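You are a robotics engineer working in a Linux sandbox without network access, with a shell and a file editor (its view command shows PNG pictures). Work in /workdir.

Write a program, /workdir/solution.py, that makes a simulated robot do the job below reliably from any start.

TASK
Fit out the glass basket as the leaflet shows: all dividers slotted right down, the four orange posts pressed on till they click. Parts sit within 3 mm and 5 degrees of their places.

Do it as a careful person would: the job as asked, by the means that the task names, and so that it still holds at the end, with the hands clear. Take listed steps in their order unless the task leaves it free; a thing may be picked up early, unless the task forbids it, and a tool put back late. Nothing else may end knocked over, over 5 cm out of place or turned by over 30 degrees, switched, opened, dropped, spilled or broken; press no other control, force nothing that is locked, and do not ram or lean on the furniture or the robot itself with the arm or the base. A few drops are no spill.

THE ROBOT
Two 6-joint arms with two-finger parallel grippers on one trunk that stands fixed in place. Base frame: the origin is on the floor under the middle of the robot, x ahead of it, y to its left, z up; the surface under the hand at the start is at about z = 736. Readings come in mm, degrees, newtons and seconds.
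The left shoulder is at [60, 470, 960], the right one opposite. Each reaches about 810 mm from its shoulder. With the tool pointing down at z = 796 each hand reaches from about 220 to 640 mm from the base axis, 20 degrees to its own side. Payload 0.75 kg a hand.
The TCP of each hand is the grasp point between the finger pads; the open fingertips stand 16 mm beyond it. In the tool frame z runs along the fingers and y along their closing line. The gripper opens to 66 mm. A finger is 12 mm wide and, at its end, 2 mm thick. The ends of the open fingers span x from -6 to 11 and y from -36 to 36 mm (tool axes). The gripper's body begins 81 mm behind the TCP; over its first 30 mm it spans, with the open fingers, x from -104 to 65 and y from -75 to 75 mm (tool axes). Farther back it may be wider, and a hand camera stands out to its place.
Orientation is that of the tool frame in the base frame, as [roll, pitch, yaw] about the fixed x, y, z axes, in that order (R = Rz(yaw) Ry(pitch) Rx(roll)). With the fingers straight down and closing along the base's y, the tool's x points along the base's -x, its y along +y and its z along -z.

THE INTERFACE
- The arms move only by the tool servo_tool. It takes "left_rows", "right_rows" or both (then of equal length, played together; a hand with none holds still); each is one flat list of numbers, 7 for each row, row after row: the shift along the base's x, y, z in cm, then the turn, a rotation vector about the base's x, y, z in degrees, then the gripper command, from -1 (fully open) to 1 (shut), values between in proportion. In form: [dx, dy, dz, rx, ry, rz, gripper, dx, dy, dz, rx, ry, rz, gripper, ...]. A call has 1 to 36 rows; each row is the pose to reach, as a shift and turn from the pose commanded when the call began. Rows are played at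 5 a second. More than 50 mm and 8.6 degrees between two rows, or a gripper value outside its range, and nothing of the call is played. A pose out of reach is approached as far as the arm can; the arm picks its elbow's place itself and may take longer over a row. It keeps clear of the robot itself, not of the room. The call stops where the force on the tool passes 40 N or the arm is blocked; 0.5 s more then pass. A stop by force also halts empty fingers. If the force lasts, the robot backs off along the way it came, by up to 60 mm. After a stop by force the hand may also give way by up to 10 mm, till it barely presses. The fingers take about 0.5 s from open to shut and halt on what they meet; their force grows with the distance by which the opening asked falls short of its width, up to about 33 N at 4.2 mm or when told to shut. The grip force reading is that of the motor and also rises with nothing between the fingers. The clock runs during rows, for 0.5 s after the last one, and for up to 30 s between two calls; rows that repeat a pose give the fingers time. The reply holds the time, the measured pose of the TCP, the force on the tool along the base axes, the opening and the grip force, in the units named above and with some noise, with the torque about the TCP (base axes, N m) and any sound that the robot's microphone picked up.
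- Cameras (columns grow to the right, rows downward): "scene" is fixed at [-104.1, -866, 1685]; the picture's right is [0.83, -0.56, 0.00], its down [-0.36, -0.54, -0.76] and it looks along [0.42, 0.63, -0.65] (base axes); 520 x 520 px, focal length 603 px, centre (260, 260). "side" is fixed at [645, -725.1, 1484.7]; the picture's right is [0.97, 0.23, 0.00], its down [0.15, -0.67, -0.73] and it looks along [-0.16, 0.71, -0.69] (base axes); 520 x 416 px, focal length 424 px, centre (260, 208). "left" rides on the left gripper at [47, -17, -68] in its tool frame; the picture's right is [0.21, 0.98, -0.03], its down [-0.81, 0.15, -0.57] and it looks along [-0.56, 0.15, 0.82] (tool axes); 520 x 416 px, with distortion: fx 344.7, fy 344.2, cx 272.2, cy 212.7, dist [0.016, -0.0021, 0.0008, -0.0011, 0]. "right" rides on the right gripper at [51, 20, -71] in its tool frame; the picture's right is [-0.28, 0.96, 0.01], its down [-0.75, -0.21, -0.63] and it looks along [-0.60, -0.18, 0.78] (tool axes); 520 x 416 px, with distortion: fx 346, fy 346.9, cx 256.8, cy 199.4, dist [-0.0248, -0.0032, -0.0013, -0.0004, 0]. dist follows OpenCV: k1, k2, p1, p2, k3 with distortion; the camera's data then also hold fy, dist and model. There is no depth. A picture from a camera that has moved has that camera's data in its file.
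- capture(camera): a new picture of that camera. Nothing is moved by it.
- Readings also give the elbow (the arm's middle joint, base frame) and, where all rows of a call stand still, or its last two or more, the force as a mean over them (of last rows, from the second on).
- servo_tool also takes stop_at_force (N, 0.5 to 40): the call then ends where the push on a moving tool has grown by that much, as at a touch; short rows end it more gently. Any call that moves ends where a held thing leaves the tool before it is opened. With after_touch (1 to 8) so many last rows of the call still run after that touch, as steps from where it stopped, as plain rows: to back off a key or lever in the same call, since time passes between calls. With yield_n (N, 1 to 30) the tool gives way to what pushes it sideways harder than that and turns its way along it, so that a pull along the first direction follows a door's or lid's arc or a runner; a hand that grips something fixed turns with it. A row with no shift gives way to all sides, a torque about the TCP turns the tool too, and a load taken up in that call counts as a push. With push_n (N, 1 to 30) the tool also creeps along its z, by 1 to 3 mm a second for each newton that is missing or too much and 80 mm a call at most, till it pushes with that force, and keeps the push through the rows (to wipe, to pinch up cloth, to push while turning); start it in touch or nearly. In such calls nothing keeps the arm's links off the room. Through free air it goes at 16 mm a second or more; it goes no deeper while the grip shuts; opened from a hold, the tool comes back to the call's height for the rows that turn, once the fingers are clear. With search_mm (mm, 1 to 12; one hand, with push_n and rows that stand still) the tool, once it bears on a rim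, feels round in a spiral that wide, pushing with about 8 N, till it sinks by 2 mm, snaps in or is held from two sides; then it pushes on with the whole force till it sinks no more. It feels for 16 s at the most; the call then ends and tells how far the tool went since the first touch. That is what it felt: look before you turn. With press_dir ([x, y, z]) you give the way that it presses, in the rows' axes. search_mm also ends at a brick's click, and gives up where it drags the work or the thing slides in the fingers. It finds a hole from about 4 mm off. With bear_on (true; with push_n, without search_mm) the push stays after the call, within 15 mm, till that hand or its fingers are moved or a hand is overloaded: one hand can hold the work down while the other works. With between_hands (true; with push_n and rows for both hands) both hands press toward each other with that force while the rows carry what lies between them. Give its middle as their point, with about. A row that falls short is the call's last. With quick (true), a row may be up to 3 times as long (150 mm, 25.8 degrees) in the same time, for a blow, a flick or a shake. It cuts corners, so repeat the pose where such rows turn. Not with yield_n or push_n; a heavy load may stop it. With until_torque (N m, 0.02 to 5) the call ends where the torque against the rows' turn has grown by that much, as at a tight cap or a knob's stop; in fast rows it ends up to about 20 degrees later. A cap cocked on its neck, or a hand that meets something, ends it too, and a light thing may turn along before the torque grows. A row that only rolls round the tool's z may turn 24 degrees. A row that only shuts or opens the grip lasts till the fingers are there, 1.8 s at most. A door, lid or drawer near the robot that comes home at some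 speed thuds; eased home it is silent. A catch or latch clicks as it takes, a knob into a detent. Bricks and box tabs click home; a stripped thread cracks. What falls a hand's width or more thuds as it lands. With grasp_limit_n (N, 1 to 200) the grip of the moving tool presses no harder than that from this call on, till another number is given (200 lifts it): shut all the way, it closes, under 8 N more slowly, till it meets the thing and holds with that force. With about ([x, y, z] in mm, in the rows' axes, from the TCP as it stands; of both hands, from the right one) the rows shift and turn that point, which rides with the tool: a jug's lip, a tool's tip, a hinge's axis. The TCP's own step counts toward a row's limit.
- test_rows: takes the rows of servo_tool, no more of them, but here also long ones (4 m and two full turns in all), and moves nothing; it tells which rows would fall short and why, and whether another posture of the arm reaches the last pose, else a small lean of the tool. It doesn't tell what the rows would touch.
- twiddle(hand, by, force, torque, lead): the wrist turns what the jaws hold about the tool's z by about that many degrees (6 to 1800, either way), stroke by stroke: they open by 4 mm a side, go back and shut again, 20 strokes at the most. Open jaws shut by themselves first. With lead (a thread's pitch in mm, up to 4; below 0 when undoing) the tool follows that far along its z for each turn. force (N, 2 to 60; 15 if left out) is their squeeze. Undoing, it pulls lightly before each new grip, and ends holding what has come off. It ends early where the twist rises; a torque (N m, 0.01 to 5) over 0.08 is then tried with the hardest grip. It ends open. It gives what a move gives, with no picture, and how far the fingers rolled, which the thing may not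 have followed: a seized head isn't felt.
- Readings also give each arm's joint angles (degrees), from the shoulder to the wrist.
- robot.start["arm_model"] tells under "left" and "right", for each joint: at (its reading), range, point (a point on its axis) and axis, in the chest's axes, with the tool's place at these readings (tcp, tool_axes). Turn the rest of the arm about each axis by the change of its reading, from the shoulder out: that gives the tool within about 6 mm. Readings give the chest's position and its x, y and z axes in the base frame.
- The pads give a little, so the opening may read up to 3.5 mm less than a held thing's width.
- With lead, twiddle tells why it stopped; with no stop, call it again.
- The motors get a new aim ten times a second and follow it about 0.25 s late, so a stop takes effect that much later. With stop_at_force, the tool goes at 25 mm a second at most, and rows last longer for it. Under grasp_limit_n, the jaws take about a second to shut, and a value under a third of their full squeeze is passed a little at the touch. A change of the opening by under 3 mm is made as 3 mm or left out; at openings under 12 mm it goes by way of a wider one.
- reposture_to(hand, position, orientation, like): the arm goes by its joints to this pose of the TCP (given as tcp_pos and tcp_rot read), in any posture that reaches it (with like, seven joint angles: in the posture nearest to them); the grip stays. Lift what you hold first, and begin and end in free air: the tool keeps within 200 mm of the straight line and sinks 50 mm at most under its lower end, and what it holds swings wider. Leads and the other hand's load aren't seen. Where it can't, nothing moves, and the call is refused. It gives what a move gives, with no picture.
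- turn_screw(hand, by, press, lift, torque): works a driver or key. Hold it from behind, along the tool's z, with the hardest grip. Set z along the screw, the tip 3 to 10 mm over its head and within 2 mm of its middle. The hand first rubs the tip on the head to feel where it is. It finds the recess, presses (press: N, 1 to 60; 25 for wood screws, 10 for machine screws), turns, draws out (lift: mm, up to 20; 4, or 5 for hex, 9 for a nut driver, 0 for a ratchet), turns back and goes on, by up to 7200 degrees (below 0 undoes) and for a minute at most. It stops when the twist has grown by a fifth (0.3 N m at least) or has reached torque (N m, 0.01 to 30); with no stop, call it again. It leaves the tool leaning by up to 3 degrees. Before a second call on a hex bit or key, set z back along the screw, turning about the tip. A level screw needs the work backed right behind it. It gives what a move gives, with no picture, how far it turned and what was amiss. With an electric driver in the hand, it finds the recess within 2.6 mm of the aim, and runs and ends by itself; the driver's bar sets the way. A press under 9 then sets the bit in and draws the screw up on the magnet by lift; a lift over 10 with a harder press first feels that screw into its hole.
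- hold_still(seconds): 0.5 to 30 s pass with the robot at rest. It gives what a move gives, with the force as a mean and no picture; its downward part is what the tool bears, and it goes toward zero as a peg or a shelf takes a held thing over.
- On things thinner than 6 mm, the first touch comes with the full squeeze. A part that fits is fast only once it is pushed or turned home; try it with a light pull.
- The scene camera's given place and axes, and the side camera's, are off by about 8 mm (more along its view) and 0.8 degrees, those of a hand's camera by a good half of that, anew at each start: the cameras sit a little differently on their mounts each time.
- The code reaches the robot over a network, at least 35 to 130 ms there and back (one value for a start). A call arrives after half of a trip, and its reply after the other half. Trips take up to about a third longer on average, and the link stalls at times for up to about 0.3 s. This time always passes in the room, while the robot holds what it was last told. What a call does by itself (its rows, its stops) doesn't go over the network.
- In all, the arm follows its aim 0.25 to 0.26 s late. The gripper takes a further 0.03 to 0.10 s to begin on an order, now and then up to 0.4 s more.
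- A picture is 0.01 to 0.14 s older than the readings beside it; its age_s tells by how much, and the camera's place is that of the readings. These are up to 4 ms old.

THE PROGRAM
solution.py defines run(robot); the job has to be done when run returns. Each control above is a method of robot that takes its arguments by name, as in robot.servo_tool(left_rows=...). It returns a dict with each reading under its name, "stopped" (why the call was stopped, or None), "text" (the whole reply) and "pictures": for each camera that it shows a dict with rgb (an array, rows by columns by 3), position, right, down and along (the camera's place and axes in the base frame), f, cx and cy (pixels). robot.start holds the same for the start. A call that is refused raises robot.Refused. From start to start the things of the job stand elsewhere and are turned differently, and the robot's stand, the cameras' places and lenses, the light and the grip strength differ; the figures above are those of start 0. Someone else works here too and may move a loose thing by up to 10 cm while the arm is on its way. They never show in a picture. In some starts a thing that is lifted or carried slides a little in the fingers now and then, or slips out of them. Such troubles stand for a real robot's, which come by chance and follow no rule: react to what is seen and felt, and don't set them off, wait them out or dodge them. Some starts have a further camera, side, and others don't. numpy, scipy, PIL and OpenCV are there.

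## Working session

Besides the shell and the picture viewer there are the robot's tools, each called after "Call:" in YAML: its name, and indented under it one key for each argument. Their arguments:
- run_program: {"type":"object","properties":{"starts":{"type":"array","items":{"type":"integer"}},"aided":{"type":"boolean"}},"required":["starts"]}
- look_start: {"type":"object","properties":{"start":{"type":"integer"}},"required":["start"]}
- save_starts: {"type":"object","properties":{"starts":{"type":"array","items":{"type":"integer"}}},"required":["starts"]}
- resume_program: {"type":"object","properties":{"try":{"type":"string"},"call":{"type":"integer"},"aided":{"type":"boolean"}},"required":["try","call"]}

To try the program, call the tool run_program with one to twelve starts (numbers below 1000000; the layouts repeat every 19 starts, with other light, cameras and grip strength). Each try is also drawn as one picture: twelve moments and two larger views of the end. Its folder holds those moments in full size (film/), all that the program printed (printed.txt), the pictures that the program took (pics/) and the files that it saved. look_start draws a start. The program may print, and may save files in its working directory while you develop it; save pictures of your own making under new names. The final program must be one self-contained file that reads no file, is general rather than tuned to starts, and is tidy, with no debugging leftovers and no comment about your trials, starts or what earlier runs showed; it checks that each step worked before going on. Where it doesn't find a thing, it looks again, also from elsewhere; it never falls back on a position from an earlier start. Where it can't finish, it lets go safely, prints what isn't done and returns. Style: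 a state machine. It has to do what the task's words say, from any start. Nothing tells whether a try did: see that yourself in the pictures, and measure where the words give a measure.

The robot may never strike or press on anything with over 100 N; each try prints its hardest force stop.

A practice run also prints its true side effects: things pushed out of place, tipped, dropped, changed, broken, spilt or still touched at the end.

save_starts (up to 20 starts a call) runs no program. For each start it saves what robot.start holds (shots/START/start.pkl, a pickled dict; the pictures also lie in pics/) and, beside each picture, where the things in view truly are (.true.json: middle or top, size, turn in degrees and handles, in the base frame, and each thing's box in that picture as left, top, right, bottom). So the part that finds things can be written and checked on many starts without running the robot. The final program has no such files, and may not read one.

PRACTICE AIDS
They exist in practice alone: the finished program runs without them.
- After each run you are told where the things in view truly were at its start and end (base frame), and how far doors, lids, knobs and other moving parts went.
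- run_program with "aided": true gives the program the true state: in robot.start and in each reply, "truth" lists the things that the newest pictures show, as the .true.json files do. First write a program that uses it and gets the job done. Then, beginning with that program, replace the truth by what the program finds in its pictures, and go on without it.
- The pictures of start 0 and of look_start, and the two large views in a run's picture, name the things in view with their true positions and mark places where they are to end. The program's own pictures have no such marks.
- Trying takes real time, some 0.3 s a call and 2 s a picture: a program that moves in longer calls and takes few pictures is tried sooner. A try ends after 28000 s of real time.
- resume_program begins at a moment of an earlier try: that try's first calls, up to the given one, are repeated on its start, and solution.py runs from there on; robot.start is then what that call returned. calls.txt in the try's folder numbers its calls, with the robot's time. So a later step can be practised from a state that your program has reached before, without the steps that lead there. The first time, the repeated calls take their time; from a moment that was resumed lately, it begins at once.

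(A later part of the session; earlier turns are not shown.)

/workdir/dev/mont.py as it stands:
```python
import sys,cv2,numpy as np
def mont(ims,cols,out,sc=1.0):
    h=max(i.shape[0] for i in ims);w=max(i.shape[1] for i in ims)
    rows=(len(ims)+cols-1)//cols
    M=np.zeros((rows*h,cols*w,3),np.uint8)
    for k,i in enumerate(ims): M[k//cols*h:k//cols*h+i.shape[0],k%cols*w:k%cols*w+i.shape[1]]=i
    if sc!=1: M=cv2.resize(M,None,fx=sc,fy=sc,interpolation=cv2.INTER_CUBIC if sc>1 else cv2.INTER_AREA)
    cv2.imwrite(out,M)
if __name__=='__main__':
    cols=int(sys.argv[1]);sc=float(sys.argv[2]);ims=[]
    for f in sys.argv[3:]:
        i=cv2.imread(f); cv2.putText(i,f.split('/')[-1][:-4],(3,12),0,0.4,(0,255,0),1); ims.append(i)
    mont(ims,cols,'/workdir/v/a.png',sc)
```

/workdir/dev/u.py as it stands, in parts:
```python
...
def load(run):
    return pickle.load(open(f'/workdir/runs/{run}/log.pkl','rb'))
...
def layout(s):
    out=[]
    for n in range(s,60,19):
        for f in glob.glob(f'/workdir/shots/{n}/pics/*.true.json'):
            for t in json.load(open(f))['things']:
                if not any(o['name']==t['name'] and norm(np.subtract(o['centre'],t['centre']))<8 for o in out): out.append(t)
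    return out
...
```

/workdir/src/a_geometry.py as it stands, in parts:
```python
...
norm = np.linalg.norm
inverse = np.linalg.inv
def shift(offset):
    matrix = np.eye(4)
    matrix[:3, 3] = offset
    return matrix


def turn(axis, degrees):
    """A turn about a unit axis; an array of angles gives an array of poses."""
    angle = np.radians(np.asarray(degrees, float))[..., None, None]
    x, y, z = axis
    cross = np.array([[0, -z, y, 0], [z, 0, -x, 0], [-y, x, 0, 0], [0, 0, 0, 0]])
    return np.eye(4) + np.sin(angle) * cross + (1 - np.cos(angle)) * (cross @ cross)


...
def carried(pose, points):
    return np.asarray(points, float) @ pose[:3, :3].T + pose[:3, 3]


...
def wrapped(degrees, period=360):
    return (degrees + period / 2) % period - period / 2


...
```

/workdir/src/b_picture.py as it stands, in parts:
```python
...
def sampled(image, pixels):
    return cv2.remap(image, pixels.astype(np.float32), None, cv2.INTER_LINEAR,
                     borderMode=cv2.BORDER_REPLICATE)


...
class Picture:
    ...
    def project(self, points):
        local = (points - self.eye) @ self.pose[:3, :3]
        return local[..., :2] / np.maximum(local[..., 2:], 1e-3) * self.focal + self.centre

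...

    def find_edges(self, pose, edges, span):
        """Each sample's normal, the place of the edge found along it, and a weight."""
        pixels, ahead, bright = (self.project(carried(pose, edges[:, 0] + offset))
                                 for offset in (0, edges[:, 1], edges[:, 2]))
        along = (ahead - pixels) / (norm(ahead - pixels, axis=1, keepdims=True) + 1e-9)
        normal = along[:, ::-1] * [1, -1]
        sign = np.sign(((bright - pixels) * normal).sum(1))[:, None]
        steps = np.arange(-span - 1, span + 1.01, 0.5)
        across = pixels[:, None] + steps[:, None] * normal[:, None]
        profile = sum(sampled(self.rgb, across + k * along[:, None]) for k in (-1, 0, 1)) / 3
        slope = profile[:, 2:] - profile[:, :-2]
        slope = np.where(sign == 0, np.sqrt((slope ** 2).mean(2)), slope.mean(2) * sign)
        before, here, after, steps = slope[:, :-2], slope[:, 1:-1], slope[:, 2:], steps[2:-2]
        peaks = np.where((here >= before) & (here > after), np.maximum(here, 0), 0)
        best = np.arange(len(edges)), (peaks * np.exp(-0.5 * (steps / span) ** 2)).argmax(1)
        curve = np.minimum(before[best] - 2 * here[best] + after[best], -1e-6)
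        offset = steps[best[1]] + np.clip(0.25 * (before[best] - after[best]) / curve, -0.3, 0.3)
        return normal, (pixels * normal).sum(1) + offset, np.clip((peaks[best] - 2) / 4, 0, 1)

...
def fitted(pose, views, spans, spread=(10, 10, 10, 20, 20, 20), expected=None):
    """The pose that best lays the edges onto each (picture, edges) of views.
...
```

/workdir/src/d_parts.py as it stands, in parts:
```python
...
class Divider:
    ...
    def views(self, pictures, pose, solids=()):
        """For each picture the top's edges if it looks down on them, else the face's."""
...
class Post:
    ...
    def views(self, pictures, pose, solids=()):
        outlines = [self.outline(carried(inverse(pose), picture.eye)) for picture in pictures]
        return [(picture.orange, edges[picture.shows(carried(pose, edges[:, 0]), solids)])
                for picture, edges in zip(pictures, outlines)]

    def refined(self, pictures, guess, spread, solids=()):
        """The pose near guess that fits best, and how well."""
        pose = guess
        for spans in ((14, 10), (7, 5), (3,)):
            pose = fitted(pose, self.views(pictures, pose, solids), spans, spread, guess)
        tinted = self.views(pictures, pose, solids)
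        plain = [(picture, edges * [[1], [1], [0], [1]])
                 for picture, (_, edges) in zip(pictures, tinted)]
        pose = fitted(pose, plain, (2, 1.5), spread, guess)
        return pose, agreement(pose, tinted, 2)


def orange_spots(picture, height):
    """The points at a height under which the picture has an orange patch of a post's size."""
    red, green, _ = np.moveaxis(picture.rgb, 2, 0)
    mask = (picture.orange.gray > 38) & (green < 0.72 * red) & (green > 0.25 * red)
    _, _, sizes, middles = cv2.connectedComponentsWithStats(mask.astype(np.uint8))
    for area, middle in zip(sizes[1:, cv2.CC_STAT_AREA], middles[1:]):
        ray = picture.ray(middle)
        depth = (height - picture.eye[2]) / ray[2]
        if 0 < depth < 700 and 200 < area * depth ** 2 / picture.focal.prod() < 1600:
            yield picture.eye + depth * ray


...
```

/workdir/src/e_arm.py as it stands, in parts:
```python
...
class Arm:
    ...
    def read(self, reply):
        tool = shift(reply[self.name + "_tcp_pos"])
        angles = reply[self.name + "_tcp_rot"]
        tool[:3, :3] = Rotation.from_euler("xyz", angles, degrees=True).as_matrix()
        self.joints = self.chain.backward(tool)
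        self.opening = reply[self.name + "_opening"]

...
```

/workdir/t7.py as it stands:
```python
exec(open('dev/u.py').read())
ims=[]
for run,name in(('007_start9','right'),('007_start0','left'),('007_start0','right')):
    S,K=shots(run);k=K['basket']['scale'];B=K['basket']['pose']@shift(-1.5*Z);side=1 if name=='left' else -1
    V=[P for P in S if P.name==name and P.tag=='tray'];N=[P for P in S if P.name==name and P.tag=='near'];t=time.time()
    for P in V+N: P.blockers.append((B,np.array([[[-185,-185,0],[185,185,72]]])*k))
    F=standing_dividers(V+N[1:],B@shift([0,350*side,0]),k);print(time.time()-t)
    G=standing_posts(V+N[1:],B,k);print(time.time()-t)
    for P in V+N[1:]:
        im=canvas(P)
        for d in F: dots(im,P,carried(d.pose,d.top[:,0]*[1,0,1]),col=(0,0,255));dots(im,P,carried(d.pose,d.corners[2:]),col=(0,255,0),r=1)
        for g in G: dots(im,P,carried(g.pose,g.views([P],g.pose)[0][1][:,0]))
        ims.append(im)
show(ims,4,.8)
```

```bash
cd /workdir && python3 - <<'EOF'
import pickle
st,L,K=pickle.load(open('runs/007_start0/log.pkl','rb'))
print(L[55][2]['text']);print({k for e in L for k in e[2]})
print([ (i,e[2]['text'][-160:]) for i,e in enumerate(L) if 'sound' in e[2]['text'] or 'heard' in e[2]['text']][:4])
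EOF
python3 - <<'EOF'
s=open('/workdir/src/d_parts.py').read()
a=s.index('        tinted = self.views(pictures, pose, solids)');b=s.index('def orange_spots')
s=s[:a]+'''        tinted = self.views(pictures, pose, solids)
        plain = [(picture, edges * [[1], [1], [0], [1]])
                 for picture, (_, edges) in zip(pictures, tinted)]
        pose = fitted(pose, plain, (3, 2, 1.5), spread, guess)
        steps = np.concatenate([picture.steps(pose, edges, 2.5) for picture, edges in tinted])
        return pose, (steps > 12).sum() / (len(steps) + 3)


'''+s[b:]
open('/workdir/src/d_parts.py','w').write(s)
s=open('/workdir/src/b_picture.py').read()
a=s.index('    def find_edges');b=s.index('        steps = np.arange(-span')
s=s[:a]+'''    def laid(self, pose, edges):
        """Each sample's pixel, direction and normal, and the sign of its brighter side."""
        pixels, ahead, bright = (self.project(carried(pose, edges[:, 0] + offset))
                                 for offset in (0, edges[:, 1], edges[:, 2]))
        along = (ahead - pixels) / (norm(ahead - pixels, axis=1, keepdims=True) + 1e-9)
        normal = along[:, ::-1] * [1, -1]
        return pixels, along, normal, np.sign(((bright - pixels) * normal).sum(1))[:, None]

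    def steps(self, pose, edges, width):
        """How much brighter it is width mm to each sample's bright side than to the other."""
        if not len(edges):
            return np.zeros(0)
        pixels, _, normal, sign = self.laid(pose, edges)
        reach = sign * normal * (1 + width * self.focal[0] / norm(self.eye - pose[:3, 3]))
        return np.subtract(*sampled(self.gray, np.array([pixels + reach, pixels - reach])))

    def find_edges(self, pose, edges, span):
        """Each sample's normal, the place of the edge found along it, and a weight."""
        pixels, along, normal, sign = self.laid(pose, edges)
'''+s[b:]
open('/workdir/src/b_picture.py','w').write(s)
EOF
python3 t7.py | grep post| uniq | cut -c1-70 | paste - - - | head -60
cat > t10.py <<'EOF'
exec(open('dev/u.py').read())
for s in range(19):
    T=layout(s);b=[t for t in T if 'basket' in t['name']][0];B=shift([*b['centre'][:2],0])@turn(Z,wrapped(b['yaw'],90))
    D=np.array([carried(inverse(B),t['centre']) for t in T if 'divider' in t['name']]);l=D[D[:,1]>0];r=D[D[:,1]<0]
    print(s,len(l),np.int32([l[:,0].min(),l[:,0].max(),l[:,1].min(),l[:,1].max()]),np.int32([r[:,0].min(),r[:,0].max(),r[:,1].max(),r[:,1].min()]),[int(wrapped(t['yaw']-b['yaw'],90)) for t in T if 'divider' in t['name']],{t['tilt'] for t in T if 'divider' in t['name'] or 'post' in t['name']})
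EOF
python3 t10.py
```

```text
time_s: 96.4
left_tcp_pos: [468.7, 281.1, 796.7]
left_tcp_rot: [-177.7, 13.4, -166.6]
left_force: [-3.4, 2.6, 0.5]
left_mean force: [-3.43, 2.25, 0.46]
left_wrist_torque: [-0.08, 0.01, 0.09]
left_opening: 3.1
left_grip_force: 33.7
left_joint angles: [28.0, 27.7, 0.0, 105.8, -12.2, 35.4, 50.3]
left_elbow: [229.9, 380.0, 1198.0]
right_tcp_pos: [316.5, -293.7, 1062.7]
right_tcp_rot: [-178.3, 29.8, -129.3]
right_force: [4.1, 3.7, 2.1]
right_mean force: [4.51, 3.48, 1.59]
right_wrist_torque: [0.01, -0.17, -0.04]
right_opening: 66.1
right_grip_force: 0.1
right_joint angles: [28.7, -27.1, 0.0, 120.6, 10.7, 58.5, -25.0]
right_elbow: [-13.9, -510.0, 1254.2]
left joints allow a turn about the tool's z of: [220.0, -120.0]
chest position: [0.2, 0.1, 959.9]
chest axes: [[1.0, 0.0, 0.0], [0.0, 1.0, 0.0], [0.0, 0.0, 1.0]]
{'left_joint angles', 'text', 'right_elbow', 'taken', 'left_wrist_torque', 'left_tcp_rot', 'left_grip_force', 'left_tcp_pos', 'left_elbow', 'chest position', 'right_tcp_rot', 'left_mean force', "right joints allow a turn about the tool's z of", 'right_mean force', 'pictures', 'time_s', 'chest axes', 'right_joint angles', 'left_opening', 'right_grip_force', 'left_force', 'right_tcp_pos', 'right_opening', 'right_force', 'truth', 'right_wrist_torque', 'stopped', "left joints allow a turn about the tool's z of"}
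[]
post [ 374.03 -190.18    4.09] 0.82	post [ 621.64 -198.78    4.09] 0.90	post [ 664.55 -559.48    4.  ] 0.00
post [ 679.43 -570.57    4.  ] 0.00	post [400.42 355.79   4.16] 0.85	post [636.89 420.66   4.07] 0.86
post [668.06 681.95   4.  ] 0.50	post [637.04 910.6    4.  ] 0.24	post [365.03 653.95   3.98] 0.24
post [566.22 741.36   4.01] 0.10	post [680.8  741.52   4.  ] 0.00	post [292.94 421.84   4.  ] 0.26
post [289.76 460.63   4.  ] 0.26	post [286.89 492.55   4.  ] 0.34	post [457.72 625.12   4.  ] 0.03
post [546.19 671.29   3.99] 0.21	post [ 376.18 -580.68    4.  ] 0.41	post [ 448.21 -294.12    4.11] 0.89
post [ 728.8  -281.3     3.84] 0.90	post [ 764.2  -620.74    3.98] 0.39	post [ 366.86 -468.89    4.  ] 0.72
post [ 812.08 -756.3     4.  ] 0.00		
0 4 [-54 -13 268 433] [  12   15 -241 -404] [13, 1, 1, 8, 1, 1, 13, 14] {0}
1 4 [-65 -63 233 384] [ -50  -25 -258 -392] [-1, 0, -1, 10, 11, 10, -1, 10] {0}
2 4 [  8  32 267 431] [  43   50 -229 -408] [-8, 2, -8, 4, -8, 5, -8, 4] {0}
3 4 [-31 -13 284 451] [   8   12 -262 -440] [16, 1, 6, 1, 6, 1, 6, 2] {0}
4 4 [  0  32 260 432] [   9   13 -237 -399] [-2, 1, -2, -11, -10, -1, -12, -11] {0}
5 4 [ 40  44 244 378] [ -28  -23 -270 -420] [4, -1, 2, -1, 2, -5, 2, -9] {0}
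6 4 [-13  -3 315 481] [ -26  -23 -249 -417] [5, 1, 1, 1, -4, 1, -4, 1] {0}
7 4 [ 35  35 232 395] [ -18   -8 -256 -417] [0, 4, 0, 4, 0, 4, 0, 4] {0}
8 4 [-93 -74 252 371] [  -4    0 -243 -407] [11, 2, 10, 0, 10, 0, 7, 0] {0}
9 4 [ -1  15 247 400] [  24   51 -267 -419] [-7, -10, -7, -10, -7, -10, -7, -10] {0}
10 4 [ -8   5 255 421] [  20   40 -262 -442] [-5, 4, -5, 8, -5, 8, -5, 8] {0}
11 4 [-22 -15 266 426] [ -83  -77 -295 -456] [-2, -2, -7, -2, -2, -2, -2, -10] {0}
12 4 [ 50  56 258 391] [   5   16 -279 -438] [-3, 3, -3, 1, -3, 1, 1, 0] {0}
13 4 [  6   8 263 412] [  15   20 -275 -437] [-1, 2, 3, -1, 3, -1, 3, 7] {0}
14 4 [-33 -21 290 444] [ -10    0 -268 -424] [-5, -4, -4, -4, -4, -5, -6, -1] {0}
15 4 [-38 -37 220 394] [ -13    5 -277 -472] [-8, 6, 0, 4, 0, 4, 1, 0] {0}
16 4 [-85 -79 271 418] [ -58  -31 -255 -426] [9, 1, 1, 11, 1, 9, 9, 0] {0}
17 4 [ 46  55 313 454] [  11   24 -262 -428] [4, 8, 4, 4, 4, 4, 14, 4] {0}
18 4 [ 62  72 231 410] [  34   39 -263 -430] [5, 2, -1, 2, -4, 2, -2, 2] {0}
```

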